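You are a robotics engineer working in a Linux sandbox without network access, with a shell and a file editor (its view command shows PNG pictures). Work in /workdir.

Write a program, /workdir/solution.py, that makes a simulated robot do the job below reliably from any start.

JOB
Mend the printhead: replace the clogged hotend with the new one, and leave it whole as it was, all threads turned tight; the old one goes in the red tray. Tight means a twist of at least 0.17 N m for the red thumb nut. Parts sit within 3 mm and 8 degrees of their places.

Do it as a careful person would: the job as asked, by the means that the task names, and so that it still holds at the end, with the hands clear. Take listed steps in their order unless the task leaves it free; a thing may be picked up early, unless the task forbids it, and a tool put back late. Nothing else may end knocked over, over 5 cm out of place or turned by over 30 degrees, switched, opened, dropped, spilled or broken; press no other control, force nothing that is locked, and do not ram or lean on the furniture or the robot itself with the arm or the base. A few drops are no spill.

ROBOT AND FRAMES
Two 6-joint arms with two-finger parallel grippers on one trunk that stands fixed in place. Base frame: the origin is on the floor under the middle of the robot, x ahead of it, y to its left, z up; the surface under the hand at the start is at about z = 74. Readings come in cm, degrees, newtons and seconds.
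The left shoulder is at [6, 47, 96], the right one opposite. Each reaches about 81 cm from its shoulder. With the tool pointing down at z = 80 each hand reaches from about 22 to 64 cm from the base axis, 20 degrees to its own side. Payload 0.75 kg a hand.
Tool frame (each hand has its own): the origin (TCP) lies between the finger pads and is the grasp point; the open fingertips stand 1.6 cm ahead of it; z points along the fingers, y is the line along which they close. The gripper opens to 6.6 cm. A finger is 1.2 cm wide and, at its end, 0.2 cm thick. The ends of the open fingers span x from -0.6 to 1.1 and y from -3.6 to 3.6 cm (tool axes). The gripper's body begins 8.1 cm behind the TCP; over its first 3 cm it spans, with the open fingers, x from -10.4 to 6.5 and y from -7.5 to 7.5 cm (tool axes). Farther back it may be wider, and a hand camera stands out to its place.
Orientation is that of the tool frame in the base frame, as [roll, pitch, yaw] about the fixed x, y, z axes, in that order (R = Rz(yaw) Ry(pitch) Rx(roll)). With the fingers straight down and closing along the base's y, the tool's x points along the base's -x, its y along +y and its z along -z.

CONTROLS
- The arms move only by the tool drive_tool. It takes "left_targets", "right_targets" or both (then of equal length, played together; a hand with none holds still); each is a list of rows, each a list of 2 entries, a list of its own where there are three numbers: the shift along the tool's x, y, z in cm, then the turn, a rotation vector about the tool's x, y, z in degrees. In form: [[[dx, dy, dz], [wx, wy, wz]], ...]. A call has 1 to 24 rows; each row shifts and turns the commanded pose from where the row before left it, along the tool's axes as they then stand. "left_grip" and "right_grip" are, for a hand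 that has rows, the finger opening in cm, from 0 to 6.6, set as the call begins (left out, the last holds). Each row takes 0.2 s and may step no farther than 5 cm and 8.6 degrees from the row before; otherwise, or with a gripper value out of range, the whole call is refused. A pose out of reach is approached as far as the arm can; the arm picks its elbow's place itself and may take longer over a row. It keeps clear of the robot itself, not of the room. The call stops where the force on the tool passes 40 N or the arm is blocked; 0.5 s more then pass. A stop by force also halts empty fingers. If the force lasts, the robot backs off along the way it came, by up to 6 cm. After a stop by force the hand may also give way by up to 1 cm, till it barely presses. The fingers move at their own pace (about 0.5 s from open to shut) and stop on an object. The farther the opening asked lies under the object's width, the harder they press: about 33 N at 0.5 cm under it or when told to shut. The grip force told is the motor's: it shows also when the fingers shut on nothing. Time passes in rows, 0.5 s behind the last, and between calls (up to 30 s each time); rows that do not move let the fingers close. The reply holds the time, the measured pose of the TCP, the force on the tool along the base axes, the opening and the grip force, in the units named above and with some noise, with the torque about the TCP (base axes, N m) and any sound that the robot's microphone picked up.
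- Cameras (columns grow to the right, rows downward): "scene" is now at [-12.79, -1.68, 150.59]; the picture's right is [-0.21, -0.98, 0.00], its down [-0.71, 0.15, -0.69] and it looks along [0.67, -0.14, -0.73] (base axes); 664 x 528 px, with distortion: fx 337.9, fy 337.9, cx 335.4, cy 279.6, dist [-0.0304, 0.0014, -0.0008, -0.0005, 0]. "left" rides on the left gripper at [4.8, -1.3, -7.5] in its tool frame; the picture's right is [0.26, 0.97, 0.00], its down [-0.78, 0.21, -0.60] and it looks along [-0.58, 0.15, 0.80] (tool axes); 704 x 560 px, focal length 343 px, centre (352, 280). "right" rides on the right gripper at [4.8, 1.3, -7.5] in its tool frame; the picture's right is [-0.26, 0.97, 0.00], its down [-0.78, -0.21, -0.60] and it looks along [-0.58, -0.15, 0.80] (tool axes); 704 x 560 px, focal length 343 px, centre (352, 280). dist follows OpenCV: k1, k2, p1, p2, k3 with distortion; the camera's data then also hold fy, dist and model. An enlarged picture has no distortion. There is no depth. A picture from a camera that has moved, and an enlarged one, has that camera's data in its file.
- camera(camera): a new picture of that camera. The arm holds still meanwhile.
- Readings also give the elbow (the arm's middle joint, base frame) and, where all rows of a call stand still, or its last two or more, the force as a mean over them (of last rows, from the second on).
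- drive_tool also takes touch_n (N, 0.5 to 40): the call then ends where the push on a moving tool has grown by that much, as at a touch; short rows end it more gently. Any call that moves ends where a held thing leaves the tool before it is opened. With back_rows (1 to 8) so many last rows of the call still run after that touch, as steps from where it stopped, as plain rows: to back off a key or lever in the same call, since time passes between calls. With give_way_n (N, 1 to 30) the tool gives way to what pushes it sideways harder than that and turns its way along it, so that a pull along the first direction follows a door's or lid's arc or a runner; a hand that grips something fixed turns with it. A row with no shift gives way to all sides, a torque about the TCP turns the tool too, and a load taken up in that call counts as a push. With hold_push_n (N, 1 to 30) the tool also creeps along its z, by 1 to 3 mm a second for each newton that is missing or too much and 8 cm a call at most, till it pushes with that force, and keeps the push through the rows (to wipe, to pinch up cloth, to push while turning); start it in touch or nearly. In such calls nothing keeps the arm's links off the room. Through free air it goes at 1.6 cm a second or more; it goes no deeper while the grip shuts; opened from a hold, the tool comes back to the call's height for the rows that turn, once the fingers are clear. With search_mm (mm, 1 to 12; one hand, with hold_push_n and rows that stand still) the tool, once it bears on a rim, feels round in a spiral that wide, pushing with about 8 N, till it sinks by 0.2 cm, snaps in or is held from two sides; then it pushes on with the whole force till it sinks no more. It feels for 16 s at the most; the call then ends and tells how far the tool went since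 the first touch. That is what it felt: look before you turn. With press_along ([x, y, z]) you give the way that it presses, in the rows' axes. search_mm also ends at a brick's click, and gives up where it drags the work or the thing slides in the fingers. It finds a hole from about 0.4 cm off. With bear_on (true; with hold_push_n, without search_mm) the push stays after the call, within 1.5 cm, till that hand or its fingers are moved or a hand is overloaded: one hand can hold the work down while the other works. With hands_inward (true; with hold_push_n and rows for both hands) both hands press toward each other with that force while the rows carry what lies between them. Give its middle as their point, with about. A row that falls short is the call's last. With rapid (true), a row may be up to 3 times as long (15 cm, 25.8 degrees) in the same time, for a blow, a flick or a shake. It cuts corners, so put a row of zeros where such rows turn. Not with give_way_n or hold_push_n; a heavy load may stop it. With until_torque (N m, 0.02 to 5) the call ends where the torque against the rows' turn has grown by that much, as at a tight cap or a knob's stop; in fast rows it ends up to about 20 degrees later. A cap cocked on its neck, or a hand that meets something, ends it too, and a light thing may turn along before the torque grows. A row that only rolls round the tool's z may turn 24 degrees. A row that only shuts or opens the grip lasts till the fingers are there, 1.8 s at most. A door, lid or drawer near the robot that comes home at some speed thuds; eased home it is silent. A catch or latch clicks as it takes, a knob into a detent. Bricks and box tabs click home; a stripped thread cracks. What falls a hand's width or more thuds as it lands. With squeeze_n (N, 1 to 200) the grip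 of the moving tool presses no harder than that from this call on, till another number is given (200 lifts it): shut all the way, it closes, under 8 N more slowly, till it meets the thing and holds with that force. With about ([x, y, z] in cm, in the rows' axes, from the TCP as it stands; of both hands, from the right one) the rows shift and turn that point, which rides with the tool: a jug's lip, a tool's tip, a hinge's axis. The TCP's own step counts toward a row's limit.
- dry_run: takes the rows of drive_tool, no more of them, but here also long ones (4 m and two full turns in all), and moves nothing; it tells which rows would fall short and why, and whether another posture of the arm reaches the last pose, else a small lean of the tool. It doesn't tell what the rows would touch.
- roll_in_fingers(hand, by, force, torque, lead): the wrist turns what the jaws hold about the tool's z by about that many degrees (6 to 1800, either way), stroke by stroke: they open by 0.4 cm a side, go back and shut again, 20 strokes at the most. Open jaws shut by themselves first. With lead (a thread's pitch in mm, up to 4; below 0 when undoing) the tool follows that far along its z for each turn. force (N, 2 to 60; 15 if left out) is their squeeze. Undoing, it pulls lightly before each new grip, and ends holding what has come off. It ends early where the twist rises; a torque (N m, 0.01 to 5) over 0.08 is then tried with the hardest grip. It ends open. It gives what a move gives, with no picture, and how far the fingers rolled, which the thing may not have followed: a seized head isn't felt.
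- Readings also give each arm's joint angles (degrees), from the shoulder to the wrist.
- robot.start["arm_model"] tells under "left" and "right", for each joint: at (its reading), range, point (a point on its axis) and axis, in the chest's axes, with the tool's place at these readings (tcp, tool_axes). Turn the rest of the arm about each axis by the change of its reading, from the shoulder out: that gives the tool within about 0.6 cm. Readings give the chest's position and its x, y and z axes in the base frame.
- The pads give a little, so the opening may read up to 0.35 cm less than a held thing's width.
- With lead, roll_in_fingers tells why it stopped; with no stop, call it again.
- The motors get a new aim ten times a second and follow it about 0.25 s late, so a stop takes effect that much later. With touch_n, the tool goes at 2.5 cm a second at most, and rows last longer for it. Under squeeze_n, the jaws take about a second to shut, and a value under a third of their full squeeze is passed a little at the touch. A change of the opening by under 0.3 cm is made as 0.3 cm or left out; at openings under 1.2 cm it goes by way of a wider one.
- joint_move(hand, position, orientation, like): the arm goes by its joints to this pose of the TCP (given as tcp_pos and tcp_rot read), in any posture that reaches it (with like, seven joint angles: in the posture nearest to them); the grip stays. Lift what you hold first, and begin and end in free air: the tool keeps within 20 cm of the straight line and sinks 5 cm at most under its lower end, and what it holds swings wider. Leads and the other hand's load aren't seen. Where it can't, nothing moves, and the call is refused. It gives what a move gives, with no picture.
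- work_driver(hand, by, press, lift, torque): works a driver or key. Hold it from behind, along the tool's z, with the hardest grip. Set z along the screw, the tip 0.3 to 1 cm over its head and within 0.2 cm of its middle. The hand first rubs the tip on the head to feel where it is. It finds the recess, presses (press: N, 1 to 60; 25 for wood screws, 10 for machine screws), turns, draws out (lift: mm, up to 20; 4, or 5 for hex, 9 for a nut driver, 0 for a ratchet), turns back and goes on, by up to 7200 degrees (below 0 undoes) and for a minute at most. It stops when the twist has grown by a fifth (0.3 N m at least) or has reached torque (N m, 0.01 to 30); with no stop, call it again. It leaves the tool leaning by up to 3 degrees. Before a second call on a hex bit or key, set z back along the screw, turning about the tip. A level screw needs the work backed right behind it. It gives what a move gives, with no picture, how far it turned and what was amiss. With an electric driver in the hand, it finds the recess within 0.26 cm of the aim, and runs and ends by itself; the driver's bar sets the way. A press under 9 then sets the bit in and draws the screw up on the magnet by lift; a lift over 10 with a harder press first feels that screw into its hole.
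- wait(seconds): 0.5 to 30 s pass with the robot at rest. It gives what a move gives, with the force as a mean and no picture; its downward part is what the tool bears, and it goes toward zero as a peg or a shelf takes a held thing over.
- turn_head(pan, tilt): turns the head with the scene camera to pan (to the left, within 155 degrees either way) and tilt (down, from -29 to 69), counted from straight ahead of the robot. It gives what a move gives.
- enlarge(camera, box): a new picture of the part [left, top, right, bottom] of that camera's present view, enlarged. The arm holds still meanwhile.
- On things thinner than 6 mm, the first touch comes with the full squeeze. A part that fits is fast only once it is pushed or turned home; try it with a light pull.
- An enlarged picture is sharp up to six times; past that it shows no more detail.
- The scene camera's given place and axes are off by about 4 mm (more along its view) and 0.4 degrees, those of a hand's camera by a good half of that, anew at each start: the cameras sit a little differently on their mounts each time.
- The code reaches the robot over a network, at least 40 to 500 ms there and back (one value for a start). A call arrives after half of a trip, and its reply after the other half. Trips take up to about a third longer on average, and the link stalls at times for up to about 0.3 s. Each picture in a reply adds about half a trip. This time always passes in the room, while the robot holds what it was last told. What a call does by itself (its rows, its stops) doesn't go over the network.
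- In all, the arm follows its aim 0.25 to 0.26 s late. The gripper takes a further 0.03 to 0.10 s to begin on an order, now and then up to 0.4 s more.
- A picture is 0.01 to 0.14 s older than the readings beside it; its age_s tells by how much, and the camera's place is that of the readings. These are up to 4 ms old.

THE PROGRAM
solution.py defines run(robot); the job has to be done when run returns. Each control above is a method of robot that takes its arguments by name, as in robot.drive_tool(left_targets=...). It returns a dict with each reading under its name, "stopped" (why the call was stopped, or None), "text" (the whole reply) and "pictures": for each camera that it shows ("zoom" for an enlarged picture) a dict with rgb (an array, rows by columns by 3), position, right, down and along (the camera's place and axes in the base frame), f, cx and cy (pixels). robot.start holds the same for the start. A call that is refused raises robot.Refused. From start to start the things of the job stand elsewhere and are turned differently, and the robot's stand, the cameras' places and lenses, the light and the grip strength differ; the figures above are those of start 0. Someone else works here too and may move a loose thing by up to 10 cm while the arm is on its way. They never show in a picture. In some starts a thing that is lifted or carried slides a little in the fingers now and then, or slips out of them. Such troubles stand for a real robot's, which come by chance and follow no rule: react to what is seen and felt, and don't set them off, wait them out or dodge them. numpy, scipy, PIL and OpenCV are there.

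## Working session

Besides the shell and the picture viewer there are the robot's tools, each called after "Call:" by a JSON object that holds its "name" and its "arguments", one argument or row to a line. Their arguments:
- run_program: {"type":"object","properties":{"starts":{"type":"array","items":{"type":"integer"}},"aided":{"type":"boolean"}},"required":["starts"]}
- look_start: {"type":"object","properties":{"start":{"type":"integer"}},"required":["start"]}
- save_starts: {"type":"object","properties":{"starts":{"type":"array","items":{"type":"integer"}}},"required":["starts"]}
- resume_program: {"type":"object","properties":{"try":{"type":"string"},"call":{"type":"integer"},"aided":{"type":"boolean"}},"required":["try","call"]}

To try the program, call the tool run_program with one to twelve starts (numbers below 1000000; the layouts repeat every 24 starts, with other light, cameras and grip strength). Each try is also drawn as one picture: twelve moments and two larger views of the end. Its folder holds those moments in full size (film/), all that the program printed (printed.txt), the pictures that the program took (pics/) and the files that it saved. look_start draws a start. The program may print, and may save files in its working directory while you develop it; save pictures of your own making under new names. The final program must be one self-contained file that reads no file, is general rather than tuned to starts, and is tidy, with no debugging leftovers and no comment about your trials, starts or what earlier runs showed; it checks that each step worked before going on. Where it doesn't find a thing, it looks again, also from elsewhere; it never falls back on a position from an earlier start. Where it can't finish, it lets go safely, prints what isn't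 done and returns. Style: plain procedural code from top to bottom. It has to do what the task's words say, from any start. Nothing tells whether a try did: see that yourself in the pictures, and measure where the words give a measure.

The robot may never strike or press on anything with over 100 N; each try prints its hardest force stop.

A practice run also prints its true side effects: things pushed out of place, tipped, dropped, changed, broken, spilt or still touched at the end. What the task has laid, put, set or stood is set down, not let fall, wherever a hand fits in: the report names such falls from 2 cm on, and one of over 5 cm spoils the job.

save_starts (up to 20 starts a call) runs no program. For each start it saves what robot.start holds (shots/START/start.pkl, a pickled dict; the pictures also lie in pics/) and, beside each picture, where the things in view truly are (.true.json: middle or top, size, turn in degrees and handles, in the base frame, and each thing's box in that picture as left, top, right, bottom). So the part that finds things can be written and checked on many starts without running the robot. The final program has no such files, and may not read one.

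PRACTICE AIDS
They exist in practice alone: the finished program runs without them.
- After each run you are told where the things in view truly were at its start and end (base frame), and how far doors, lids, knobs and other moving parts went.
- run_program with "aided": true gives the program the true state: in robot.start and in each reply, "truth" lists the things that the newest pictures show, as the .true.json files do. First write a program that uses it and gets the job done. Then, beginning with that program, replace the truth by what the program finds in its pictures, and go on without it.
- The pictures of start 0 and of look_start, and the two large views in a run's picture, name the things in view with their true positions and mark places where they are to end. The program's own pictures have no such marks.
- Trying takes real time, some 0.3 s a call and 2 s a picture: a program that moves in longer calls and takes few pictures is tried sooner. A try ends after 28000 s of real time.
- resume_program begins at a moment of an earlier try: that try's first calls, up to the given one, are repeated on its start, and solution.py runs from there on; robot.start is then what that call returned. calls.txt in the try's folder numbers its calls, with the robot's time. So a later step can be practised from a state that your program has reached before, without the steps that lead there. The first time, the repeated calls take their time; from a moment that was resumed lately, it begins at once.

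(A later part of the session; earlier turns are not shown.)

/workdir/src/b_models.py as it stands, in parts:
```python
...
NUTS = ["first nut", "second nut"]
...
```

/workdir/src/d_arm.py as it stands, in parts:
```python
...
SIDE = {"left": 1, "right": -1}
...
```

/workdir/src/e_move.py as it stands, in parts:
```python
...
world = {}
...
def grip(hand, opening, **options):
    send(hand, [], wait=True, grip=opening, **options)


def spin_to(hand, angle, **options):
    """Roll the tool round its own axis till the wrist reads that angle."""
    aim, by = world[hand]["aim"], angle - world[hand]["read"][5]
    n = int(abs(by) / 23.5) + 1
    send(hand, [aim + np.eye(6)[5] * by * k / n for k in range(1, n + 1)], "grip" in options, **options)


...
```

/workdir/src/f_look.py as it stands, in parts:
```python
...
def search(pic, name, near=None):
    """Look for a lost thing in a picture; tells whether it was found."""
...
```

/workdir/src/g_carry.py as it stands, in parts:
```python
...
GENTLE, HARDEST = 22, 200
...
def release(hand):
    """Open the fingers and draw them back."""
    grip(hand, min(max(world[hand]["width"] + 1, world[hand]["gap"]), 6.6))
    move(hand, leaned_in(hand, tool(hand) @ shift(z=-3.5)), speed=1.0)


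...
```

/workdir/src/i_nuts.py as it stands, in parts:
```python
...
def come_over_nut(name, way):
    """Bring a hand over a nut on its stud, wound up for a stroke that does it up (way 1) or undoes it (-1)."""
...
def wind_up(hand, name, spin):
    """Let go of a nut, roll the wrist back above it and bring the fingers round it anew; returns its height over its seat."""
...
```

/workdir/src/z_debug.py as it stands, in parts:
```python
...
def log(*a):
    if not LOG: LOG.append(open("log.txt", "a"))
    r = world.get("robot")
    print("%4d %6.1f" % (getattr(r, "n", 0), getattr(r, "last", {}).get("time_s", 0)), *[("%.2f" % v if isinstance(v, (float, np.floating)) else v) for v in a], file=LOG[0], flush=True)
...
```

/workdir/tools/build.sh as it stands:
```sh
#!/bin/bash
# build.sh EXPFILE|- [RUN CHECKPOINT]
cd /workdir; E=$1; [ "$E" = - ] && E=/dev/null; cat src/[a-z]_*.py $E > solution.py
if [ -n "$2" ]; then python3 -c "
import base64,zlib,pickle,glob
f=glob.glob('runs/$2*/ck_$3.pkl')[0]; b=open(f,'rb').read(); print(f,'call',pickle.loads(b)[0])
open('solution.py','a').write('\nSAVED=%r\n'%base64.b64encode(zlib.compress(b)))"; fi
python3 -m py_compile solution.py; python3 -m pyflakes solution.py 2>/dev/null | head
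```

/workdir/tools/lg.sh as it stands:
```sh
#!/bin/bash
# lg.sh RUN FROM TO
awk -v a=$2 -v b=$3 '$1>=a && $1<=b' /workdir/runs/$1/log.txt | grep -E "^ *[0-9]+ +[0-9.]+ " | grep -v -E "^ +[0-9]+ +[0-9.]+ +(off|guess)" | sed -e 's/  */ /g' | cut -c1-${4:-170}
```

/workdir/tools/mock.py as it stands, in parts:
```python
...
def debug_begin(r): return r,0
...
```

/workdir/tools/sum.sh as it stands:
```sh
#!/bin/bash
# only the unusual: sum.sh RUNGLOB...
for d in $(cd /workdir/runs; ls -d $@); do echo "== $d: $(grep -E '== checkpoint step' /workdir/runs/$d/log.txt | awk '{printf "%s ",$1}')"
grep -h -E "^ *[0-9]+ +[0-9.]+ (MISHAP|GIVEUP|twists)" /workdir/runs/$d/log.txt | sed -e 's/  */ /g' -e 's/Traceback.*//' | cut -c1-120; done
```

Call:
{"name": "run_program", "arguments": {
  "starts": [45,48,49,50,51,53,54,55,56,57,58,59],
  "aided": true
}}

```text
start 45: the program ran to its end; ended at 688 s after 464 calls; force stops 0; side effects: none; picture: runs/034_start45/film.png
truly, at the start (base frame, cm): printhead middle [51.3, 8.2, 77.1], turned -92.0 degrees; new hotend middle [45.6, 38.1, 75.7], turned 121.0 degrees; fan cover middle [51.1, 8.2, 78.1], turned -92.0 degrees; red thumb nut middle [52.8, 11.2, 80.6], turned -92.0 degrees; red thumb nut middle [52.5, 5.1, 80.6], turned -92.0 degrees; clogged hotend middle [50.3, 8.2, 77.4], turned -92.0 degrees; red tray top [43.7, -15.0, 74.4], turned -99.0 degrees; red tray middle [43.7, -15.0, 75.2], turned -99.0 degrees; spares board middle [45.3, 36.4, 75.1], turned -109.0 degrees; printhead leaflet middle [72.6, 9.5, 87.3], turned -87.0 degrees
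truly, at the end (base frame, cm): printhead middle [50.1, 7.9, 77.1], turned -95.0 degrees; new hotend middle [49.1, 8.0, 77.4], turned -95.0 degrees; fan cover middle [50.0, 7.8, 78.1], turned -95.0 degrees; red thumb nut middle [51.7, 10.8, 80.6], turned 88.0 degrees; red thumb nut middle [51.2, 4.7, 80.6], turned 87.0 degrees; clogged hotend middle [43.5, -12.1, 75.5], turned -146.0 degrees; red tray top [43.6, -15.0, 74.4], turned -99.0 degrees; spares board middle [45.3, 36.4, 75.1], turned -109.0 degrees; red tray middle [43.6, -15.0, 75.2], turned -99.0 degrees; orange t-shirt middle [61.1, -47.2, 77.6], its own corners (two of the hem, then the upper outer ends) [[61.5, -55.1, 74.5], [60.7, -47.9, 74.5], [70.9, -42.3, 74.5], [53.4, -52.7, 74.5]], the middle of its top edge [63.3, -38.8, 74.9], 21% lying open; laundry bin middle [62.0, -47.5, 78.2], turned 0.0 degrees
The printhead is mended.

start 48: the program ran to its end; ended at 726 s after 474 calls; force stops 0; side effects: none; picture: runs/034_start48/film.png
truly, at the start (base frame, cm): printhead middle [53.2, 10.0, 77.1], turned -52.0 degrees; new hotend middle [48.5, 25.2, 75.7], turned -143.0 degrees; fan cover middle [53.1, 9.9, 78.1], turned -52.0 degrees; red thumb nut middle [52.4, 13.3, 80.6], turned -52.0 degrees; red thumb nut middle [56.2, 8.5, 80.6], turned -52.0 degrees; clogged hotend middle [52.4, 9.4, 77.4], turned -52.0 degrees; red tray top [40.4, -12.3, 74.4], turned -59.0 degrees; spares board middle [44.0, 37.8, 75.1], turned -78.0 degrees; red tray middle [40.4, -12.3, 75.2], turned -59.0 degrees
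truly, at the end (base frame, cm): printhead middle [53.0, 10.4, 77.1], turned -51.0 degrees; new hotend middle [52.2, 9.8, 77.4], turned -51.0 degrees; fan cover middle [52.9, 10.2, 78.1], turned -51.0 degrees; red thumb nut middle [52.1, 13.7, 80.6], turned 117.0 degrees; red thumb nut middle [56.0, 8.8, 80.6], turned 111.0 degrees; clogged hotend middle [40.4, -11.9, 75.5], turned -59.0 degrees; red tray top [40.4, -12.3, 74.4], turned -59.0 degrees; spares board middle [44.1, 37.8, 75.1], turned -78.0 degrees; orange t-shirt middle [61.1, -47.2, 77.6], its own corners (two of the hem, then the upper outer ends) [[61.5, -55.1, 74.5], [60.7, -47.9, 74.5], [70.9, -42.3, 74.5], [53.4, -52.7, 74.5]], the middle of its top edge [63.3, -38.8, 74.9], 21% lying open; red tray middle [40.4, -12.3, 75.2], turned -59.0 degrees; laundry bin middle [62.0, -47.5, 78.2], turned 0.0 degrees
Trying again: the new hotend does not sit right.
The printhead is mended.

start 49: the program ran to its end; ended at 744 s after 527 calls; force stops 0; side effects: none; picture: runs/034_start49/film.png
truly, at the start (base frame, cm): printhead middle [38.2, 3.9, 77.1], turned -51.0 degrees; new hotend middle [36.0, 35.4, 75.7], turned 39.0 degrees; fan cover middle [38.1, 3.9, 78.1], turned -51.0 degrees; red thumb nut middle [37.4, 7.2, 80.6], turned -51.0 degrees; red thumb nut middle [41.3, 2.4, 80.6], turned -51.0 degrees; clogged hotend middle [37.5, 3.4, 77.4], turned -51.0 degrees; red tray top [44.9, -19.3, 74.4], turned -56.0 degrees; spares board middle [36.3, 33.9, 75.1], turned -101.0 degrees; red tray middle [44.9, -19.3, 75.2], turned -56.0 degrees; printhead leaflet middle [73.4, 4.4, 87.3], turned -76.0 degrees
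truly, at the end (base frame, cm): printhead middle [38.3, 4.4, 77.1], turned -50.0 degrees; new hotend middle [37.6, 3.8, 77.4], turned -50.0 degrees; fan cover middle [38.3, 4.3, 78.1], turned -50.0 degrees; red thumb nut middle [37.4, 7.7, 80.6], turned 121.0 degrees; red thumb nut middle [41.4, 3.0, 80.6], turned -149.0 degrees; clogged hotend middle [45.2, -19.5, 75.5], turned -26.0 degrees; red tray top [44.9, -19.3, 74.4], turned -56.0 degrees; spares board middle [36.3, 33.9, 75.1], turned -101.0 degrees; red tray middle [44.9, -19.3, 75.2], turned -56.0 degrees; orange t-shirt middle [61.1, -52.2, 77.6], its own corners (two of the hem, then the upper outer ends) [[61.5, -60.1, 74.5], [60.7, -52.9, 74.5], [70.9, -47.3, 74.5], [53.4, -57.7, 74.5]], the middle of its top edge [63.3, -43.8, 74.9], 21% lying open; laundry bin middle [62.0, -52.5, 78.2], turned 0.0 degrees
Trying again: the old hotend slipped out of the fingers.
Trying again: the second nut has shifted in the fingers.
The printhead is mended.

start 50: the program ran to its end; ended at 767 s after 512 calls; force stops 0; side effects: none; picture: runs/034_start50/film.png
truly, at the start (base frame, cm): printhead middle [49.2, 7.7, 77.1], turned -100.0 degrees; new hotend middle [35.9, 32.3, 75.7], turned -106.0 degrees; fan cover middle [49.0, 7.7, 78.1], turned -100.0 degrees; red thumb nut middle [51.1, 10.5, 80.6], turned -100.0 degrees; red thumb nut middle [50.0, 4.4, 80.6], turned -100.0 degrees; clogged hotend middle [48.2, 7.8, 77.4], turned -100.0 degrees; red tray top [46.9, -12.1, 74.4], turned -83.0 degrees; spares board middle [37.8, 37.3, 75.1], turned -87.0 degrees; red tray middle [46.9, -12.1, 75.2], turned -83.0 degrees
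truly, at the end (base frame, cm): printhead middle [48.1, 8.1, 77.1], turned -101.0 degrees; new hotend middle [47.2, 8.2, 77.4], turned -100.0 degrees; fan cover middle [48.0, 8.1, 78.1], turned -101.0 degrees; red thumb nut middle [50.1, 10.8, 80.6], turned 94.0 degrees; red thumb nut middle [48.9, 4.8, 80.6], turned 84.0 degrees; clogged hotend middle [45.9, -9.6, 75.5], turned -129.0 degrees; red tray top [46.8, -12.1, 74.4], turned -83.0 degrees; spares board middle [37.8, 37.3, 75.1], turned -87.0 degrees; orange t-shirt middle [61.1, -52.2, 77.6], its own corners (two of the hem, then the upper outer ends) [[61.5, -60.1, 74.5], [60.7, -52.9, 74.5], [70.9, -47.3, 74.5], [53.4, -57.7, 74.5]], the middle of its top edge [63.3, -43.8, 74.9], 21% lying open; laundry bin middle [62.0, -52.5, 78.2], turned 0.0 degrees
Trying again: the new hotend does not sit right.
Trying again: the cover is not where it was.
The printhead is mended.

start 51: the program ran to its end; ended at 830 s after 527 calls; force stops 0; side effects: none; picture: runs/034_start51/film.png
truly, at the start (base frame, cm): printhead middle [37.6, 6.3, 77.1], turned -123.0 degrees; new hotend middle [43.4, 37.4, 75.7], turned -107.0 degrees; fan cover middle [37.5, 6.4, 78.1], turned -123.0 degrees; red thumb nut middle [40.5, 8.1, 80.6], turned -123.0 degrees; red thumb nut middle [37.1, 2.9, 80.6], turned -123.0 degrees; clogged hotend middle [36.8, 6.8, 77.4], turned -123.0 degrees; red tray top [47.8, -14.5, 74.4], turned -101.0 degrees; red tray middle [47.8, -14.5, 75.2], turned -101.0 degrees; spares board middle [43.4, 36.4, 75.1], turned -96.0 degrees; printhead leaflet middle [73.0, 14.7, 87.3], turned -104.0 degrees
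truly, at the end (base frame, cm): printhead middle [37.5, 6.5, 77.1], turned -122.0 degrees; new hotend middle [36.7, 7.0, 77.4], turned -123.0 degrees; fan cover middle [37.4, 6.5, 78.1], turned -122.0 degrees; red thumb nut middle [40.3, 8.4, 80.6], turned 89.0 degrees; red thumb nut middle [37.0, 3.1, 80.6], turned 64.0 degrees; clogged hotend middle [47.5, -14.3, 75.5], turned 169.0 degrees; red tray top [47.8, -14.5, 74.4], turned -101.0 degrees; spares board middle [43.4, 36.4, 75.1], turned -96.0 degrees; orange t-shirt middle [61.1, -52.2, 77.6], its own corners (two of the hem, then the upper outer ends) [[61.5, -60.1, 74.5], [60.7, -52.9, 74.5], [70.9, -47.3, 74.5], [53.4, -57.7, 74.5]], the middle of its top edge [63.3, -43.8, 74.9], 21% lying open; red tray middle [47.8, -14.5, 75.2], turned -101.0 degrees; laundry bin middle [62.0, -52.5, 78.2], turned 0.0 degrees
Trying again: the new hotend slipped out of the fingers.
Trying again: the first nut has shifted in the fingers.
The printhead is mended.

start 53: the program ran to its end; ended at 817 s after 538 calls; force stops 0; side effects: none; picture: runs/034_start53/film.png
truly, at the start (base frame, cm): printhead middle [50.6, 10.3, 77.1], turned -109.0 degrees; new hotend middle [54.7, 26.7, 75.7], turned 146.0 degrees; fan cover middle [50.4, 10.4, 78.1], turned -109.0 degrees; red thumb nut middle [52.9, 12.8, 80.6], turned -109.0 degrees; red thumb nut middle [50.9, 6.9, 80.6], turned -109.0 degrees; clogged hotend middle [49.7, 10.6, 77.4], turned -109.0 degrees; red tray top [54.8, -10.6, 74.4], turned -71.0 degrees; red tray middle [54.8, -10.6, 75.2], turned -71.0 degrees; spares board middle [49.8, 36.6, 75.1], turned -93.0 degrees
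truly, at the end (base frame, cm): printhead middle [51.0, 12.1, 77.1], turned -103.0 degrees; new hotend middle [50.1, 12.4, 77.4], turned -104.0 degrees; fan cover middle [50.9, 12.2, 78.1], turned -103.0 degrees; red thumb nut middle [53.1, 14.8, 80.6], turned 94.0 degrees; red thumb nut middle [51.7, 8.8, 80.6], turned 53.0 degrees; clogged hotend middle [54.0, -10.7, 75.5], turned -26.0 degrees; red tray top [54.8, -10.6, 74.4], turned -71.0 degrees; spares board middle [49.6, 36.7, 75.1], turned -93.0 degrees
The printhead is mended.

start 54: the program ran to its end; ended at 949 s after 566 calls; force stops 0; side effects: none; picture: runs/034_start54/film.png
truly, at the start (base frame, cm): printhead middle [44.9, 5.0, 77.1], turned -109.0 degrees; new hotend middle [47.6, 26.6, 75.7], turned -51.0 degrees; fan cover middle [44.8, 5.0, 78.1], turned -109.0 degrees; red thumb nut middle [47.3, 7.4, 80.6], turned -109.0 degrees; red thumb nut middle [45.2, 1.6, 80.6], turned -109.0 degrees; clogged hotend middle [44.0, 5.3, 77.4], turned -109.0 degrees; red tray top [48.4, -17.4, 74.4], turned -108.0 degrees; spares board middle [42.5, 34.7, 75.1], turned -103.0 degrees; red tray middle [48.4, -17.4, 75.2], turned -108.0 degrees; printhead leaflet middle [70.6, 3.8, 87.3], turned -93.0 degrees
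truly, at the end (base frame, cm): printhead middle [44.1, 5.1, 77.1], turned -110.0 degrees; new hotend middle [43.2, 5.4, 77.4], turned -109.0 degrees; fan cover middle [44.0, 5.1, 78.1], turned -110.0 degrees; red thumb nut middle [46.5, 7.6, 80.6], turned 85.0 degrees; red thumb nut middle [44.3, 1.7, 80.6], turned 172.0 degrees; clogged hotend middle [48.6, -17.7, 75.5], turned 116.0 degrees; red tray top [48.5, -17.4, 74.4], turned -108.0 degrees; spares board middle [42.5, 34.7, 75.1], turned -103.0 degrees; red tray middle [48.5, -17.4, 75.2], turned -108.0 degrees; orange t-shirt middle [61.1, -52.2, 77.6], its own corners (two of the hem, then the upper outer ends) [[61.5, -60.1, 74.5], [60.7, -52.9, 74.5], [70.9, -47.3, 74.5], [53.4, -57.7, 74.5]], the middle of its top edge [63.3, -43.8, 74.9], 21% lying open; laundry bin middle [62.0, -52.5, 78.2], turned 0.0 degrees
Trying again: the fingers missed the printhead.
Trying again: the second nut has shifted in the fingers.
The printhead is mended.

start 55: the program ran to its end; ended at 599 s after 408 calls; force stops 0; side effects: none; picture: runs/034_start55/film.png
truly, at the start (base frame, cm): printhead middle [42.2, 11.0, 77.1], turned -68.0 degrees; new hotend middle [43.7, 41.9, 75.7], turned -30.0 degrees; fan cover middle [42.1, 10.9, 78.1], turned -68.0 degrees; red thumb nut middle [42.3, 14.4, 80.6], turned -68.0 degrees; red thumb nut middle [44.7, 8.7, 80.6], turned -68.0 degrees; clogged hotend middle [41.3, 10.6, 77.4], turned -68.0 degrees; red tray top [39.6, -8.5, 74.4], turned -83.0 degrees; red tray middle [39.6, -8.5, 75.2], turned -83.0 degrees; spares board middle [47.5, 42.5, 75.1], turned -103.0 degrees; printhead leaflet middle [74.9, 10.2, 87.3], turned -88.0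 degrees
truly, at the end (base frame, cm): printhead middle [41.9, 11.1, 77.1], turned -66.0 degrees; new hotend middle [41.1, 10.8, 77.4], turned -66.0 degrees; fan cover middle [41.8, 11.0, 78.1], turned -66.0 degrees; red thumb nut middle [41.9, 14.5, 80.6], turned 126.0 degrees; red thumb nut middle [44.5, 8.9, 80.6], turned 89.0 degrees; clogged hotend middle [39.5, -5.5, 75.5], turned -98.0 degrees; red tray top [39.6, -8.5, 74.4], turned -83.0 degrees; spares board middle [47.5, 42.5, 75.1], turned -103.0 degrees; orange t-shirt middle [61.1, -47.2, 77.6], its own corners (two of the hem, then the upper outer ends) [[61.6, -55.1, 74.5], [60.7, -47.9, 74.5], [70.9, -42.2, 74.5], [53.4, -52.7, 74.5]], the middle of its top edge [63.4, -38.8, 74.9], 21% lying open; laundry bin middle [62.0, -47.5, 78.2], turned 0.0 degrees
The printhead is mended.

start 56: the program ran to its end; ended at 660 s after 451 calls; force stops 0; side effects: none; picture: runs/034_start56/film.png
truly, at the start (base frame, cm): printhead middle [35.0, -2.0, 77.1], turned -66.0 degrees; new hotend middle [37.5, 22.5, 75.7], turned -29.0 degrees; fan cover middle [34.9, -2.1, 78.1], turned -66.0 degrees; red thumb nut middle [35.0, 1.4, 80.6], turned -66.0 degrees; red thumb nut middle [37.5, -4.3, 80.6], turned -66.0 degrees; clogged hotend middle [34.1, -2.4, 77.4], turned -66.0 degrees; red tray top [45.2, -22.9, 74.4], turned -105.0 degrees; spares board middle [34.9, 26.9, 75.1], turned -95.0 degrees; red tray middle [45.2, -22.9, 75.2], turned -105.0 degrees; printhead leaflet middle [74.5, 7.6, 87.3], turned -88.0 degrees
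truly, at the end (base frame, cm): printhead middle [34.7, -2.2, 77.1], turned -66.0 degrees; new hotend middle [33.9, -2.7, 77.4], turned -66.0 degrees; fan cover middle [34.6, -2.3, 78.1], turned -66.0 degrees; red thumb nut middle [34.7, 1.2, 80.6], turned 73.0 degrees; red thumb nut middle [37.2, -4.5, 80.6], turned 125.0 degrees; clogged hotend middle [45.4, -23.0, 75.5], turned -90.0 degrees; red tray top [45.2, -22.9, 74.4], turned -105.0 degrees; spares board middle [34.9, 26.9, 75.1], turned -95.0 degrees; red tray middle [45.2, -22.9, 75.2], turned -105.0 degrees; orange t-shirt middle [61.1, -57.2, 77.6], its own corners (two of the hem, then the upper outer ends) [[61.5, -65.1, 74.5], [60.7, -57.9, 74.5], [70.9, -52.3, 74.5], [53.4, -62.7, 74.5]], the middle of its top edge [63.3, -48.8, 74.9], 21% lying open; laundry bin middle [62.0, -57.5, 78.2], turned 0.0 degrees
Trying again: the new hotend is not where it was.
The printhead is mended.

start 57: the program ran to its end; ended at 725 s after 517 calls; force stops 0; side effects: none; picture: runs/034_start57/film.png
truly, at the start (base frame, cm): printhead middle [46.4, 8.6, 77.1], turned -121.0 degrees; new hotend middle [53.1, 25.7, 75.7], turned -132.0 degrees; fan cover middle [46.3, 8.7, 78.1], turned -121.0 degrees; red thumb nut middle [49.2, 10.6, 80.6], turned -121.0 degrees; red thumb nut middle [46.0, 5.3, 80.6], turned -121.0 degrees; clogged hotend middle [45.6, 9.1, 77.4], turned -121.0 degrees; red tray top [52.3, -9.0, 74.4], turned -91.0 degrees; red tray middle [52.3, -9.0, 75.2], turned -91.0 degrees; spares board middle [45.2, 38.6, 75.1], turned -79.0 degrees
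truly, at the end (base frame, cm): printhead middle [45.5, 9.2, 77.1], turned -125.0 degrees; new hotend middle [44.7, 9.7, 77.4], turned -124.0 degrees; fan cover middle [45.4, 9.2, 78.1], turned -125.0 degrees; red thumb nut middle [48.4, 11.0, 80.6], turned 37.0 degrees; red thumb nut middle [44.9, 5.9, 80.6], turned 64.0 degrees; clogged hotend middle [52.3, -9.4, 75.5], turned -106.0 degrees; red tray top [52.3, -9.0, 74.4], turned -91.0 degrees; spares board middle [45.2, 38.6, 75.1], turned -79.0 degrees
The printhead is mended.

start 58: the program ran to its end; ended at 756 s after 516 calls; force stops 0; side effects: none; picture: runs/034_start58/film.png
truly, at the start (base frame, cm): printhead middle [46.1, 6.1, 77.1], turned -91.0 degrees; new hotend middle [48.6, 31.3, 75.7], turned 71.0 degrees; fan cover middle [45.9, 6.1, 78.1], turned -91.0 degrees; red thumb nut middle [47.6, 9.2, 80.6], turned -91.0 degrees; red thumb nut middle [47.4, 3.0, 80.6], turned -91.0 degrees; clogged hotend middle [45.1, 6.2, 77.4], turned -91.0 degrees; red tray top [52.4, -14.6, 74.4], turned -77.0 degrees; spares board middle [51.1, 36.9, 75.1], turned -73.0 degrees; red tray middle [52.4, -14.6, 75.2], turned -77.0 degrees
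truly, at the end (base frame, cm): printhead middle [45.1, 6.3, 77.1], turned -91.0 degrees; new hotend middle [44.1, 6.3, 77.4], turned -91.0 degrees; fan cover middle [45.0, 6.3, 78.1], turned -92.0 degrees; red thumb nut middle [46.5, 9.4, 80.6], turned 74.0 degrees; red thumb nut middle [46.4, 3.2, 80.6], turned 101.0 degrees; clogged hotend middle [52.8, -14.4, 75.5], turned -136.0 degrees; red tray top [52.4, -14.6, 74.4], turned -77.0 degrees; spares board middle [51.1, 36.9, 75.1], turned -73.0 degrees
Trying again: the cover is not where it was.
The printhead is mended.

start 59: the program ran to its end; ended at 649 s after 473 calls; force stops 0; side effects: none; picture: runs/034_start59/film.png
truly, at the start (base frame, cm): printhead middle [40.2, 8.9, 77.1], turned -79.0 degrees; new hotend middle [45.9, 23.8, 75.7], turned -120.0 degrees; fan cover middle [40.1, 8.8, 78.1], turned -79.0 degrees; red thumb nut middle [41.0, 12.2, 80.6], turned -79.0 degrees; red thumb nut middle [42.2, 6.1, 80.6], turned -79.0 degrees; clogged hotend middle [39.3, 8.7, 77.4], turned -79.0 degrees; red tray top [42.8, -11.9, 74.4], turned -115.0 degrees; spares board middle [48.5, 35.9, 75.1], turned -103.0 degrees; red tray middle [42.8, -11.9, 75.2], turned -115.0 degrees; printhead leaflet middle [75.4, 16.6, 87.3], turned -92.0 degrees
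truly, at the end (base frame, cm): printhead middle [39.9, 8.8, 77.1], turned -77.0 degrees; new hotend middle [39.1, 8.6, 77.4], turned -76.0 degrees; fan cover middle [39.9, 8.7, 78.1], turned -77.0 degrees; red thumb nut middle [40.6, 12.2, 80.6], turned 174.0 degrees; red thumb nut middle [42.0, 6.1, 80.6], turned 116.0 degrees; clogged hotend middle [43.2, -11.6, 75.5], turned -129.0 degrees; red tray top [42.8, -11.9, 74.4], turned -115.0 degrees; spares board middle [48.5, 35.9, 75.1], turned -103.0 degrees; orange t-shirt middle [61.1, -47.2, 77.6], its own corners (two of the hem, then the upper outer ends) [[61.6, -55.1, 74.5], [60.7, -47.9, 74.5], [70.9, -42.2, 74.5], [53.4, -52.7, 74.5]], the middle of its top edge [63.4, -38.8, 74.9], 21% lying open; laundry bin middle [62.0, -47.5, 78.2], turned 0.0 degrees; red tray middle [42.8, -11.9, 75.2], turned -115.0 degrees
Trying again: the new hotend is not where it was.
Trying again: the first nut has shifted in the fingers.
The printhead is mended.
```

```bash
cd /workdir; tools/sum.sh '034_*'; cat runs/034_start54/printed.txt | tail -5; ls runs/034_start54 | grep -v -E "^p[0-9]|^ck_"
```

```text
== 034_start45: 13 23 28 104 163 186 214 243 276 373 442 456 464 
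 370 546.2 twists [0.03 0.21 0.27 0.29]
 439 656.7 twists [0.22 0.35]
== 034_start48: 13 23 27 94 153 177 206 273 302 389 450 466 474 
 240 383.0 MISHAP the new hotend does not sit right 
 386 582.0 twists [0.01 0.04 0.14 0.32]
 447 689.3 twists [0.22 0.35]
== 034_start49: 13 23 27 81 145 169 226 258 293 403 519 519 527 
 188 305.5 MISHAP the old hotend slipped out of the fingers 
 400 570.2 twists [-0.02 0.09 0.21 0.31]
 422 595.2 MISHAP the second nut has shifted in the fingers 
 516 732.3 twists [0. 0.02 0.22 0.38]
== 034_start50: 13 23 27 100 156 180 211 283 327 415 488 504 512 
 241 377.0 MISHAP the new hotend does not sit right 
 287 431.9 MISHAP the cover is not where it was 
 412 623.4 twists [-0.03 0.04 0.24 0.29]
 485 737.7 twists [ 0. -0.01 0.17 0.32]
== 034_start51: 13 23 27 83 141 166 218 280 313 441 519 519 527 
 234 397.6 MISHAP the new hotend slipped out of the fingers 
 332 522.0 MISHAP the first nut has shifted in the fingers 
 438 688.7 twists [0. 0.06 0.21 0.3 ]
 516 816.1 twists [0. 0.05 0.27 0.35]
== 034_start53: 14 24 29 102 160 186 242 295 327 406 482 530 538 
 403 620.0 twists [0.08 0.02 0.19 0.35]
 479 740.5 twists [0.03 0.05 0.15 0.29]
== 034_start54: 13 23 27 111 167 189 266 301 328 434 545 558 566 
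 37 68.6 MISHAP the fingers missed the printhead 
 431 727.1 twists [0.01 0.23 0.24 0.29]
 459 765.2 MISHAP the second nut has shifted in the fingers 
 542 915.9 twists [0.01 0.02 0.17 0.36]
== 034_start55: 13 23 27 80 137 159 187 221 255 341 400 400 408 
 338 489.9 twists [0.01 0.06 0.24 0.36]
 397 587.9 twists [0.22 0.35]
== 034_start56: 13 22 26 87 145 169 196 244 279 379 443 443 451 
 203 324.1 MISHAP the new hotend is not where it was 
 376 542.3 twists [0.01 0.01 0.14 0.36]
 440 649.5 twists [0.22 0.37]
== 034_start57: 13 23 27 99 161 184 237 268 301 396 495 509 517 
 393 568.4 twists [0.03 0.04 0.27 0.38]
 492 698.8 twists [0.01 0.01 0.19 0.36]
== 034_start58: 13 23 27 98 151 173 230 259 306 399 493 508 516 
 264 402.6 MISHAP the cover is not where it was 
 396 607.0 twists [-0.04 -0.01 0.02 0.3 ]
 490 729.1 twists [-0.01 0.03 0.27 0.35]
== 034_start59: 13 23 27 83 139 160 190 233 262 387 465 465 473 
 196 302.0 MISHAP the new hotend is not where it was 
 281 396.1 MISHAP the first nut has shifted in the fingers 
 384 529.9 twists [0.09 0.27 0.14 0.41]
 462 638.6 twists [0.01 0.02 0.18 0.32]
Trying again: the fingers missed the printhead.
Trying again: the second nut has shifted in the fingers.
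The printhead is mended.
calls.txt
film
film.png
log.txt
moves.pkl
pics
printed.txt
solution.py
```

```bash
cd /workdir && tools/lg.sh 034_start59 372 386 200; echo; tools/lg.sh 034_start58 388 397 200; echo; tools/lg.sh 034_start54 27 52 230
```

```text
 372 520.6 l 1 {'squeeze_n': 200, 'left_grip': 0.0} pos [40.47 12.03 82.39] spin 163 F [1.5, -1.2, 5.7] Tz -0.04 gap 2.26 34N 
 373 521.4 l 1 pos [40.47 12.03 82.39] spin 156 F [-0.6, 2.2, 3.0] Tz 0.00 gap 2.26 33N 
 374 522.2 l 1 pos [40.45 12.03 82.38] spin 133 F [-0.5, -0.6, 6.0] Tz -0.01 gap 2.26 33N 
 375 522.9 l 1 pos [40.42 12.04 82.38] spin 110 F [-4.8, 5.7, 4.6] Tz 0.02 gap 2.26 33N 
 376 523.7 l 1 pos [40.4 12.07 82.38] spin 86 F [-4.9, 4.9, 3.4] Tz -0.04 gap 2.26 33N 
 377 524.4 l 1 pos [40.39 12.09 82.37] spin 63 F [-3.1, 3.0, 5.1] Tz -0.02 gap 2.26 32N 
 378 525.3 l 1 pos [40.38 12.12 82.36] spin 40 F [-2.2, 2.5, 3.4] Tz 0.04 gap 2.26 33N 
 379 526.0 l 1 pos [40.39 12.13 82.37] spin 17 F [-0.8, 1.1, 6.4] Tz 0.00 gap 2.26 33N 
 380 526.8 l 1 pos [40.4 12.15 82.37] spin -5 F [-2.7, 3.2, 4.4] Tz -0.01 gap 2.26 33N 
 381 527.6 l 1 pos [40.42 12.17 82.37] spin -28 F [-2.8, 2.5, 3.5] Tz 0.11 gap 2.26 33N 
 382 528.3 l 1 pos [40.44 12.17 82.37] spin -47 F [-0.3, 1.0, 1.9] Tz 0.29 gap 2.26 33N 
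 383 529.2 l 1 pos [40.47 12.17 82.37] spin -53 F [0.3, -0.3, 3.7] Tz 0.16 gap 2.18 33N 
 384 529.9 l 1 pos [40.48 12.19 82.36] spin -67 F [-1.7, 2.1, 1.5] Tz 0.43 gap 2.18 33N 
 384 529.9 twists [0.09 0.27 0.14 0.41]
 385 530.9 l 1 {'left_grip': 3.25} pos [40.5 12.16 82.36] spin -69 F [0.1, -1.3, 2.7] Tz 0.04 gap 3.29 0N 
 386 532.5 l 5 pos [40.45 12.13 85.87] spin -69 F [0.5, -0.3, -5.1] Tz 0.01 gap 3.29 0N 

 388 600.9 l 1 pos [43.67 12.59 82.37] spin 133 F [-6.9, 6.3, 1.3] Tz 0.01 gap 2.20 33N 
 389 601.7 l 1 pos [43.65 12.59 82.37] spin 110 F [-6.0, 5.6, 2.4] Tz -0.02 gap 2.20 33N 
 390 602.4 l 1 pos [43.62 12.58 82.38] spin 87 F [-8.7, 9.5, 3.0] Tz 0.02 gap 2.20 33N 
 391 603.2 l 1 pos [43.6 12.6 82.38] spin 63 F [-8.0, 8.8, 0.9] Tz 0.01 gap 2.20 33N 
 392 604.0 l 1 pos [43.6 12.63 82.37] spin 41 F [-7.8, 7.5, 0.4] Tz 0.03 gap 2.20 33N 
 393 604.7 l 1 pos [43.62 12.65 82.37] spin 17 F [-5.5, 4.5, -0.2] Tz -0.03 gap 2.20 33N 
 394 605.5 l 1 pos [43.64 12.67 82.36] spin -5 F [-3.3, 4.6, 2.2] Tz 0.00 gap 2.20 33N 
 395 606.2 l 1 pos [43.66 12.69 82.36] spin -28 F [-2.6, 3.6, 1.5] Tz 0.03 gap 2.20 33N 
 396 607.0 l 1 pos [43.67 12.7 82.32] spin -50 F [-8.0, 7.3, 1.5] Tz 0.32 gap 2.20 33N 
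 396 607.0 twists [-0.04 -0.01 0.02 0.3 ]
 397 608.0 l 1 {'left_grip': 3.25} pos [43.71 12.46 82.33] spin -52 F [0.5, -0.2, 1.9] Tz 0.00 gap 3.30 0N 

 27 50.3 [p010]
 27 50.3 head camera [-0.48 -0.2 ]
 27 50.3 == checkpoint step3 cpu 7 find the things
 27 50.3 drag left 3.00 lean 0.00 by [-3. 3. 0.] clear 5.74 3.55 2.19
 28 57.1 l 16 {'left_grip': 6.6} pos [43.74 5.01 86.79] spin -60 F [-7.9, 10.8, -0.7] Tz 0.02 gap 6.60 0N 
 29 57.1 [p011]
 29 57.1 measure printhead printhead 0.93 innov [-0.12 0.11 0.02 0.13 0.32 -0.01] [45.33 4.72 74.02]
 30 59.4 l 1 {'left_grip': 4.0} pos [44.02 5. 84.26] spin -61 F [0.0, -0.5, 2.8] Tz 0.03 gap 4.00 0N 
 31 59.4 [p012]
 31 59.4 measure printhead printhead 0.94 innov [-0.02 -0. 0.02 -0.29 0.28 0.02] [45.15 4.66 74.02]
 32 61.1 l 1 pos [44.19 4.87 83.83] spin -60 F [1.0, -1.6, 2.4] Tz 0.03 gap 4.00 0N 
 33 63.0 l 5 pos [44.23 5.03 81.3 ] spin -61 F [1.3, -2.0, 2.2] Tz 0.02 gap 4.00 0N 
 34 64.0 l 1 pos [43.86 5.4 81.21] spin -61 F [4.7, -5.2, -4.2] Tz 0.01 gap 4.00 0N 
 35 65.3 l 1 pos [43.96 5.07 81.35] spin -61 F [4.3, -2.9, -3.0] Tz 0.01 gap 4.00 0N 
 36 66.4 l 1 pos [44.16 4.89 81.56] spin -61 F [-4.8, 5.7, -1.6] Tz -0.03 gap 4.00 0N 
 37 68.6 l 1 {'squeeze_n': 22, 'left_grip': 0.0} pos [44.23 4.79 81.77] spin -61 F [1.9, -1.7, 0.4] Tz 0.02 gap 0.00 11N 
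 37 68.6 MISHAP the fingers missed the printhead Traceback (most recent call last):
 38 69.7 l 1 pos [44.44 4.56 82.11] spin -61 F [-5.3, 6.0, -1.3] Tz 0.00 gap 0.00 11N 
 39 70.9 l 1 {'left_grip': 4.0} pos [44.45 4.55 82.13] spin -61 F [-4.1, 4.7, -1.0] Tz -0.01 gap 4.00 0N 
 40 72.8 l 5 pos [44.67 4.32 86.11] spin -61 F [0.1, -2.0, -4.2] Tz -0.05 gap 4.00 0N 
 41 74.2 l 3 pos [44.73 4.24 89.19] spin -61 F [1.3, -2.1, -3.3] Tz -0.02 gap 4.00 0N 
 42 78.3 l 16 pos [ 27.52 41.78 102.37] spin 14 F [4.7, -0.7, 2.2] Tz -0.02 gap 4.00 0N 
 45 79.6 [p013]
 45 79.6 drag left 3.00 lean 0.00 by [-3. 3. 0.] clear 5.74 3.55 2.19
 46 86.4 l 16 {'left_grip': 6.6} pos [44.13 5.38 85.91] spin -60 F [-8.8, 10.5, -1.1] Tz 0.02 gap 6.60 0N 
 47 86.4 [p014]
 47 86.4 measure printhead printhead 0.94 innov [ 0.01 0.01 0.01 -0.09 0.14 -0.05] [45.16 4.61 74.01]
 48 88.7 l 1 {'left_grip': 4.0} pos [44.1 5. 84.3] spin -61 F [-0.1, 0.6, 1.3] Tz 0.01 gap 4.21 0N 
 49 88.7 [p015]
 49 88.7 measure printhead printhead 0.95 innov [-0.05 -0.01 -0.01 -0.24 0.24 0.01] [45.19 4.66 73.99]
 50 90.5 l 1 pos [44.19 4.93 83.71] spin -61 F [2.5, -3.9, 2.2] Tz 0.04 gap 3.92 0N 
 51 92.3 l 5 pos [44.19 4.99 81.28] spin -61 F [0.1, -1.4, 1.0] Tz 0.02 gap 3.92 0N 
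 52 93.4 l 1 pos [44.14 5.04 81.28] spin -61 F [-2.7, 3.3, -1.7] Tz 0.00 gap 3.92 0N 
```

```bash
cd /workdir && tools/lg.sh 034_start48 222 242 230; echo;  tools/lg.sh 034_start50 226 243 230
```

```text
 222 362.4 l 5 pos [48.3 24.5 79.98] spin -16 F [2.1, -2.0, -4.8] Tz -0.05 gap 2.03 33N 
 223 362.4 [p051]
 223 362.4 measure new hotend left 0.98 innov [0.02 0. 0. 0.78 1.35 0.09] [48.38 24.69 78.89]
 224 363.9 l 3 pos [48.17 24.56 83.74] spin -17 F [1.1, -0.2, -4.1] Tz -0.08 gap 2.03 34N 
 225 367.8 l 16 pos [43.35 9.64 83.97] spin 83 F [-5.7, 6.1, 0.2] Tz -0.04 gap 1.99 33N 
 226 367.8 [p052]
 226 367.8 measure printhead printhead 1.00 innov [-0.01 -0. -0. -0.07 0.23 -0.02] [44.14 9.86 74. ]
 226 367.8 measure new hotend left 0.98 innov [-0. -0.01 -0.01 -0.37 4.63 -0.16] ('home', [-0.18, 0.17, 5.45, -0.31, 5.05, 0.03])
 226 367.8 == checkpoint over new hotend cpu 18 
 227 369.7 l 5 pos [43.4 9.44 80.21] spin 83 F [0.5, 0.5, 2.9] Tz -0.03 gap 1.99 33N 
 228 370.6 l 1 pos [43.34 9.49 80.05] spin 83 F [0.9, 0.0, 1.5] Tz -0.05 gap 1.99 33N 
 229 370.6 [p053]
 229 370.6 measure printhead printhead 1.00 innov [-0.02 -0.03 0. -0.03 -0.24 -0.02] [44.12 9.85 74. ]
 229 370.6 measure new hotend left 0.93 innov [ 0.01 -0. -0. -0.23 -0.87 -0.13] ('home', [0.02, 0.09, 1.55, -0.06, -0.98, 0.1])
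 230 372.2 l 3 pos [43.38 9.44 79.53] spin 83 F [-5.6, 4.8, 1.6] Tz 0.00 gap 1.99 32N 
 231 373.5 l 3 pos [43.37 9.46 79.28] spin 83 F [-1.1, 1.7, 7.0] Tz 0.09 gap 1.99 33N 
 232 374.7 l 3 pos [43.39 9.44 79.14] spin 83 F [-3.9, 3.8, 9.0] Tz 0.10 gap 1.99 33N 
 233 375.9 l 3 pos [43.38 9.41 79.07] spin 83 F [-2.6, 2.1, 8.6] Tz 0.11 gap 1.99 33N 
 234 377.3 l 3 pos [43.26 9.42 78.76] spin 83 F [-3.1, 2.7, 1.6] Tz -0.02 gap 1.99 32N 
 235 378.5 l 3 pos [43.28 9.45 78.7 ] spin 83 F [-4.4, 5.6, 7.5] Tz -0.01 gap 1.99 33N 
 236 379.9 l 3 pos [43.3 9.44 78.69] spin 83 F [-3.9, 5.0, 8.5] Tz -0.01 gap 1.99 33N 
 237 379.9 [p054]
 237 379.9 measure printhead printhead 0.99 innov [ 0.03 -0.01 -0.01 -0. -0.04 -0.01] [44.16 9.82 73.99]
 237 379.9 measure new hotend left 0.82 innov [-0.02 0.02 0.01 6.5 -0.78 1.57] ('home', [-0.01, 0.04, 0.24, 6.34, -1.34, 1.89])
 238 381.4 l 1 {'left_grip': 3.1} pos [43.14 9.58 78.16] spin 83 F [-1.8, 2.2, 3.3] Tz 0.00 gap 3.11 0N 
 239 383.0 l 5 pos [42.77 10.18 81.46] spin 83 F [6.4, -5.7, -3.8] Tz -0.02 gap 3.11 0N 
 240 383.0 [p055]
 240 383.0 measure printhead printhead 0.98 innov [ 0.02 -0.01 0.02 -0.18 0.19 -0.01] [44.15 9.81 74.02]
 240 383.0 measure new hotend printhead 0.79 innov [ 0.01 0.05 -0.21 1.52 -1.63 -0.08] ('home', [-0.01, 0.11, 0.04, 7.89, -2.94, 1.74])
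 240 383.0 MISHAP the new hotend does not sit right Traceback (most recent call last):
 241 384.5 l 1 pos [42.75 10.18 81.43] spin 83 F [-1.1, 1.7, -1.4] Tz -0.03 gap 3.11 0N 
 242 385.4 l 1 {'left_grip': 3.11} pos [42.75 10.17 81.43] spin 83 F [-1.4, 0.7, -1.0] Tz -0.06 gap 3.11 0N 

 226 358.0 l 3 pos [35.44 32.88 83.92] spin -1 F [-0.2, 0.2, -5.3] Tz 0.08 gap 2.03 33N 
 227 360.7 l 10 pos [44.36 11.37 83.69] spin 40 F [-8.0, 6.1, 0.2] Tz 0.03 gap 2.03 32N 
 228 360.7 [p052]
 228 360.7 measure printhead printhead 0.95 innov [ 0.04 -0.03 0.03 -0.26 -0.7 0.13] [45.29 11.15 74.03]
 228 360.7 measure new hotend left 0.81 innov [-0.01 -0.01 -0. -0.19 0.23 -0.2 ] ('home', [-0.13, 0.11, 5.07, -0.4, 0.84, -0.41])
 228 360.7 == checkpoint over new hotend cpu 20 
 229 363.2 l 5 pos [44.35 11.21 80.26] spin 40 F [1.2, -0.5, 2.5] Tz -0.02 gap 2.03 33N 
 230 363.2 [p053]
 230 363.2 measure printhead printhead 0.92 innov [ 0.02 -0.03 -0. -0.1 -0.19 0.08] [45.3 11.16 74. ]
 230 363.2 measure new hotend left 0.77 innov [-0. -0. 0. 0.22 0.15 -0.07] ('home', [0.05, 0.08, 1.61, 0.42, 0.09, -0.4])
 231 365.4 l 3 pos [44.39 11.34 79.64] spin 40 F [0.5, -1.1, 2.1] Tz -0.04 gap 2.03 33N 
 232 366.6 l 3 pos [44.42 11.34 79.14] spin 41 F [-5.0, 5.7, 2.3] Tz 0.10 gap 2.03 33N 
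 233 367.9 l 3 pos [44.41 11.32 79.03] spin 41 F [-11.4, 10.7, 9.5] Tz 0.12 gap 2.03 33N 
 234 369.2 l 3 pos [44.41 11.3 78.95] spin 41 F [-4.6, 5.4, 7.6] Tz 0.06 gap 2.03 33N 
 235 370.5 l 3 pos [44.41 11.3 78.92] spin 42 F [-6.9, 7.7, 7.6] Tz 0.13 gap 2.03 33N 
 236 372.0 l 4 pos [44.41 11.29 78.86] spin 42 F [1.5, -0.4, 14.2] Tz 0.12 gap 2.03 33N 
 237 373.4 l 4 pos [44.42 11.29 78.85] spin 42 F [-14.5, 14.2, 11.5] Tz 0.22 gap 2.03 33N 
 238 373.4 [p054]
 238 373.4 measure printhead printhead 0.88 innov [-0.01 0.04 0. -0.02 -0.04 -0.01] [45.37 11.18 74. ]
 238 373.4 measure new hotend left 0.70 innov [-0.01 0.02 0.01 5.15 -2.38 0.39] ('home', [-0.05, 0.07, 0.24, 5.0, -2.43, 1.99])
 239 375.3 l 1 {'left_grip': 3.1} pos [44.48 10.97 78.39] spin 41 F [-3.1, 3.1, 1.5] Tz 0.03 gap 3.16 0N 
 240 377.0 l 5 pos [44.46 10.99 81.49] spin 41 F [0.6, -0.3, -5.4] Tz -0.07 gap 3.16 0N 
 241 377.0 [p055]
 241 377.0 measure printhead printhead 0.92 innov [-0.02 -0. 0.05 -0.14 -0.16 -0.05] [45.35 11.19 74.05]
 241 377.0 measure new hotend printhead 0.74 innov [ 0.01 -0.04 0.09 0.02 0.74 -0.02] ('home', [-0.04, 0.02, 0.32, 5.01, -1.69, 2.0])
 241 377.0 MISHAP the new hotend does not sit right Traceback (most recent call last):
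 242 378.6 l 1 pos [44.43 10.97 81.38] spin 41 F [-1.3, 1.8, -1.0] Tz -0.03 gap 3.16 0N 
 243 379.4 l 1 {'left_grip': 3.16} pos [44.41 10.98 81.38] spin 41 F [-2.5, 1.6, -1.7] Tz -0.01 gap 3.16 0N 
```

```bash
cd /workdir && cat > /tmp/t9.py <<'E'
import re,glob,numpy as np,sys
np.set_printoptions(precision=2,suppress=True)
name=sys.argv[1]
rows=[]
for run in sorted(glob.glob('runs/02[3-8]_*')+glob.glob('runs/03[4-9]_*')+glob.glob('runs/04*')):
    last=None
    for l in open(run+'/log.txt'):
        m=re.search(r'^ *(\d+) .*measure %s (left|right) ([\d.]+) .*home\', (\[.*\])'%name,l)
        if m:
            v=np.array(eval(m.group(4)))
            if last is not None and 1.1<abs(last[1][2])<2.5 and abs(v[2])<1.1:
                rows.append((last[1][1],run[5:],int(m.group(1))-last[0],last[1],v))
            last=(int(m.group(1)),v)
for r in sorted(rows,key=lambda r:r[0]): print(r[1],r[2],r[3][:3],r[4])
E
python3 /tmp/t9.py "new hotend"
```

```text
023_start29 10 [ 0.01 -0.08  1.54] [0.09 0.12 0.4  8.91 0.6  2.45]
027_start37 10 [-0.   -0.08  1.62] [-0.02 -0.04  0.16  3.61  2.18  0.44]
027_start25 5 [-0.04 -0.06  1.75] [ 0.04 -0.05 -0.07  0.41  0.87 -0.07]
027_start44 12 [ 0.09 -0.06  1.78] [-0.07 -0.05  0.27  1.13 -0.31  1.05]
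034_start48 5 [ 0.01 -0.06  1.62] [ 0.    0.08 -0.05  1.48 -0.38  0.03]
024_start33 5 [ 0.03 -0.05  1.75] [-0.03  0.04  0.16  0.81  0.26  0.31]
028_start46 4 [ 0.01 -0.05  1.76] [ 0.06  0.05 -0.01  0.11 -0.31  0.3 ]
034_start50 6 [-0.07 -0.04  1.41] [ 0.01  0.05  0.04  0.79 -0.44  0.15]
023_start29 6 [ 0.05 -0.03  1.65] [ 0.03  0.03 -0.01  0.36  0.35  0.89]
025_start43 8 [-0.05 -0.03  1.57] [0.05 0.05 0.08 1.77 1.15 0.29]
034_start51 6 [ 0.02 -0.03  1.55] [-0.    0.07  0.03 -0.52  0.    0.35]
025_start38 10 [-0.05 -0.02  1.54] [-0.   -0.04  0.02  0.2  -1.99 -0.16]
025_start39 10 [ 0.04 -0.02  1.6 ] [ 0.02  0.04 -0.03 -0.62 -0.88 -0.65]
027_start38 6 [-0.03 -0.02  1.49] [-0.02  0.02 -0.02  0.12 -0.18 -0.08]
034_start56 6 [ 0.08 -0.02  1.62] [ 0.05 -0.   -0.07  0.8  -0.66  0.5 ]
024_start35 5 [-0.03 -0.01  1.4 ] [ 0.01 -0.    0.19  0.8   0.29 -0.07]
034_start59 5 [ 0.01 -0.01  1.51] [ 0.01  0.11 -0.09  0.06  2.31  0.28]
025_start40 6 [-0.01  0.    1.51] [ 0.06  0.01 -0.03  0.21 -1.18 -0.13]
034_start45 5 [-0.07 -0.    1.43] [ 0.05  0.02 -0.09  1.7  -1.68  0.88]
023_start21 5 [-0.02  0.01  1.47] [-0.05  0.05 -0.    0.31  2.42 -1.43]
023_start28 6 [0.04 0.01 1.64] [ 0.19 -0.06  0.12  4.65  0.12  1.93]
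028_start32 6 [0.04 0.01 1.76] [ 0.06 -0.02 -0.09  0.51 -0.09  0.62]
028_start34 6 [0.02 0.01 1.51] [ 0.05  0.03 -0.05 -0.75  0.21 -0.3 ]
034_start54 6 [0.01 0.01 1.65] [-0.01  0.07  0.01  0.03 -0.01  0.38]
023_start26 5 [-0.02  0.02  1.5 ] [ 0.04  0.06 -0.03 -0.32 -0.7   0.25]
025_start42 5 [0.05 0.02 1.65] [ 0.03  0.02 -0.    0.23  0.42  0.05]
034_start57 5 [-0.02  0.02  1.5 ] [-0.    0.06 -0.03 -0.03 -0.32  0.14]
034_start58 5 [0.05 0.02 1.63] [ 0.02  0.03 -0.06 -1.53 -0.5  -0.45]
024_start33 9 [-0.05  0.03  1.56] [ 0.02 -0.07  0.53  3.76 -0.41 -0.51]
025_start41 5 [-0.01  0.03  1.48] [ 0.05 -0.05 -0.09  0.28  1.12 -0.22]
034_start53 10 [0.01 0.03 1.68] [ 0.01 -0.06  0.42  8.01  3.33  2.07]
024_start30 5 [-0.02  0.04  1.49] [ 0.03  0.07 -0.02 -0.21  1.27  0.38]
027_start52 7 [0.04 0.04 1.57] [ 0.12 -0.04  0.22  5.86  0.35  0.73]
024_start35 10 [-0.01  0.05  1.69] [ 0.01  0.09  0.42  8.7  -5.85 -0.08]
034_start49 6 [0.02 0.05 1.52] [-0.01 -0.04 -0.06 -0.09 -0.04 -0.23]
024_start31 6 [-0.    0.06  1.59] [ 0.06  0.03 -0.04 -0.02  0.29  0.48]
024_start36 5 [-0.04  0.06  1.64] [-0.01  0.08  0.1   0.8   0.39 -0.44]
027_start27 7 [-0.06  0.06  1.52] [-0.05  0.08  0.05  5.79 -0.8   0.57]
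028_start24 5 [-0.05  0.06  1.42] [-0.01  0.02 -0.01  0.08  1.26 -0.48]
034_start53 5 [-0.02  0.06  1.48] [0.04 0.07 0.01 0.28 0.8  0.42]
034_start55 6 [0.06 0.06 1.68] [ 0.06  0.1  -0.06  1.05  0.37 -0.02]
027_start24 6 [0.03 0.07 1.73] [ 0.05  0.08 -0.05 -0.03 -0.1   0.09]
034_start50 8 [0.05 0.08 1.61] [-0.05  0.07  0.24  5.   -2.43  1.99]
034_start48 8 [0.02 0.09 1.55] [-0.01  0.04  0.24  6.34 -1.34  1.89]
```

```bash
cd /workdir && cat > exp/break.py <<'E'
def run(robot):
    robot, done = debug_begin(robot)
    for name in NUTS:
        hand = come_over_nut(name, -1)
        spin = -60 * SIDE[hand]
        wind_up(hand, name, spin)
        grip(hand, 0, squeeze_n=HARDEST)
        out = []
        for k in range(16):
            spin_to(hand, world[hand]["read"][5] + 4 * SIDE[hand])
            out.append("%.0f:%.2f" % (world[hand]["read"][5] - spin, world[hand]["twist"]))
        print(name, hand, *out)
        release(hand)
E
tools/build.sh exp/break.py 034_start55 step11
```

```text
runs/034_start55/ck_step11.pkl call 400
```

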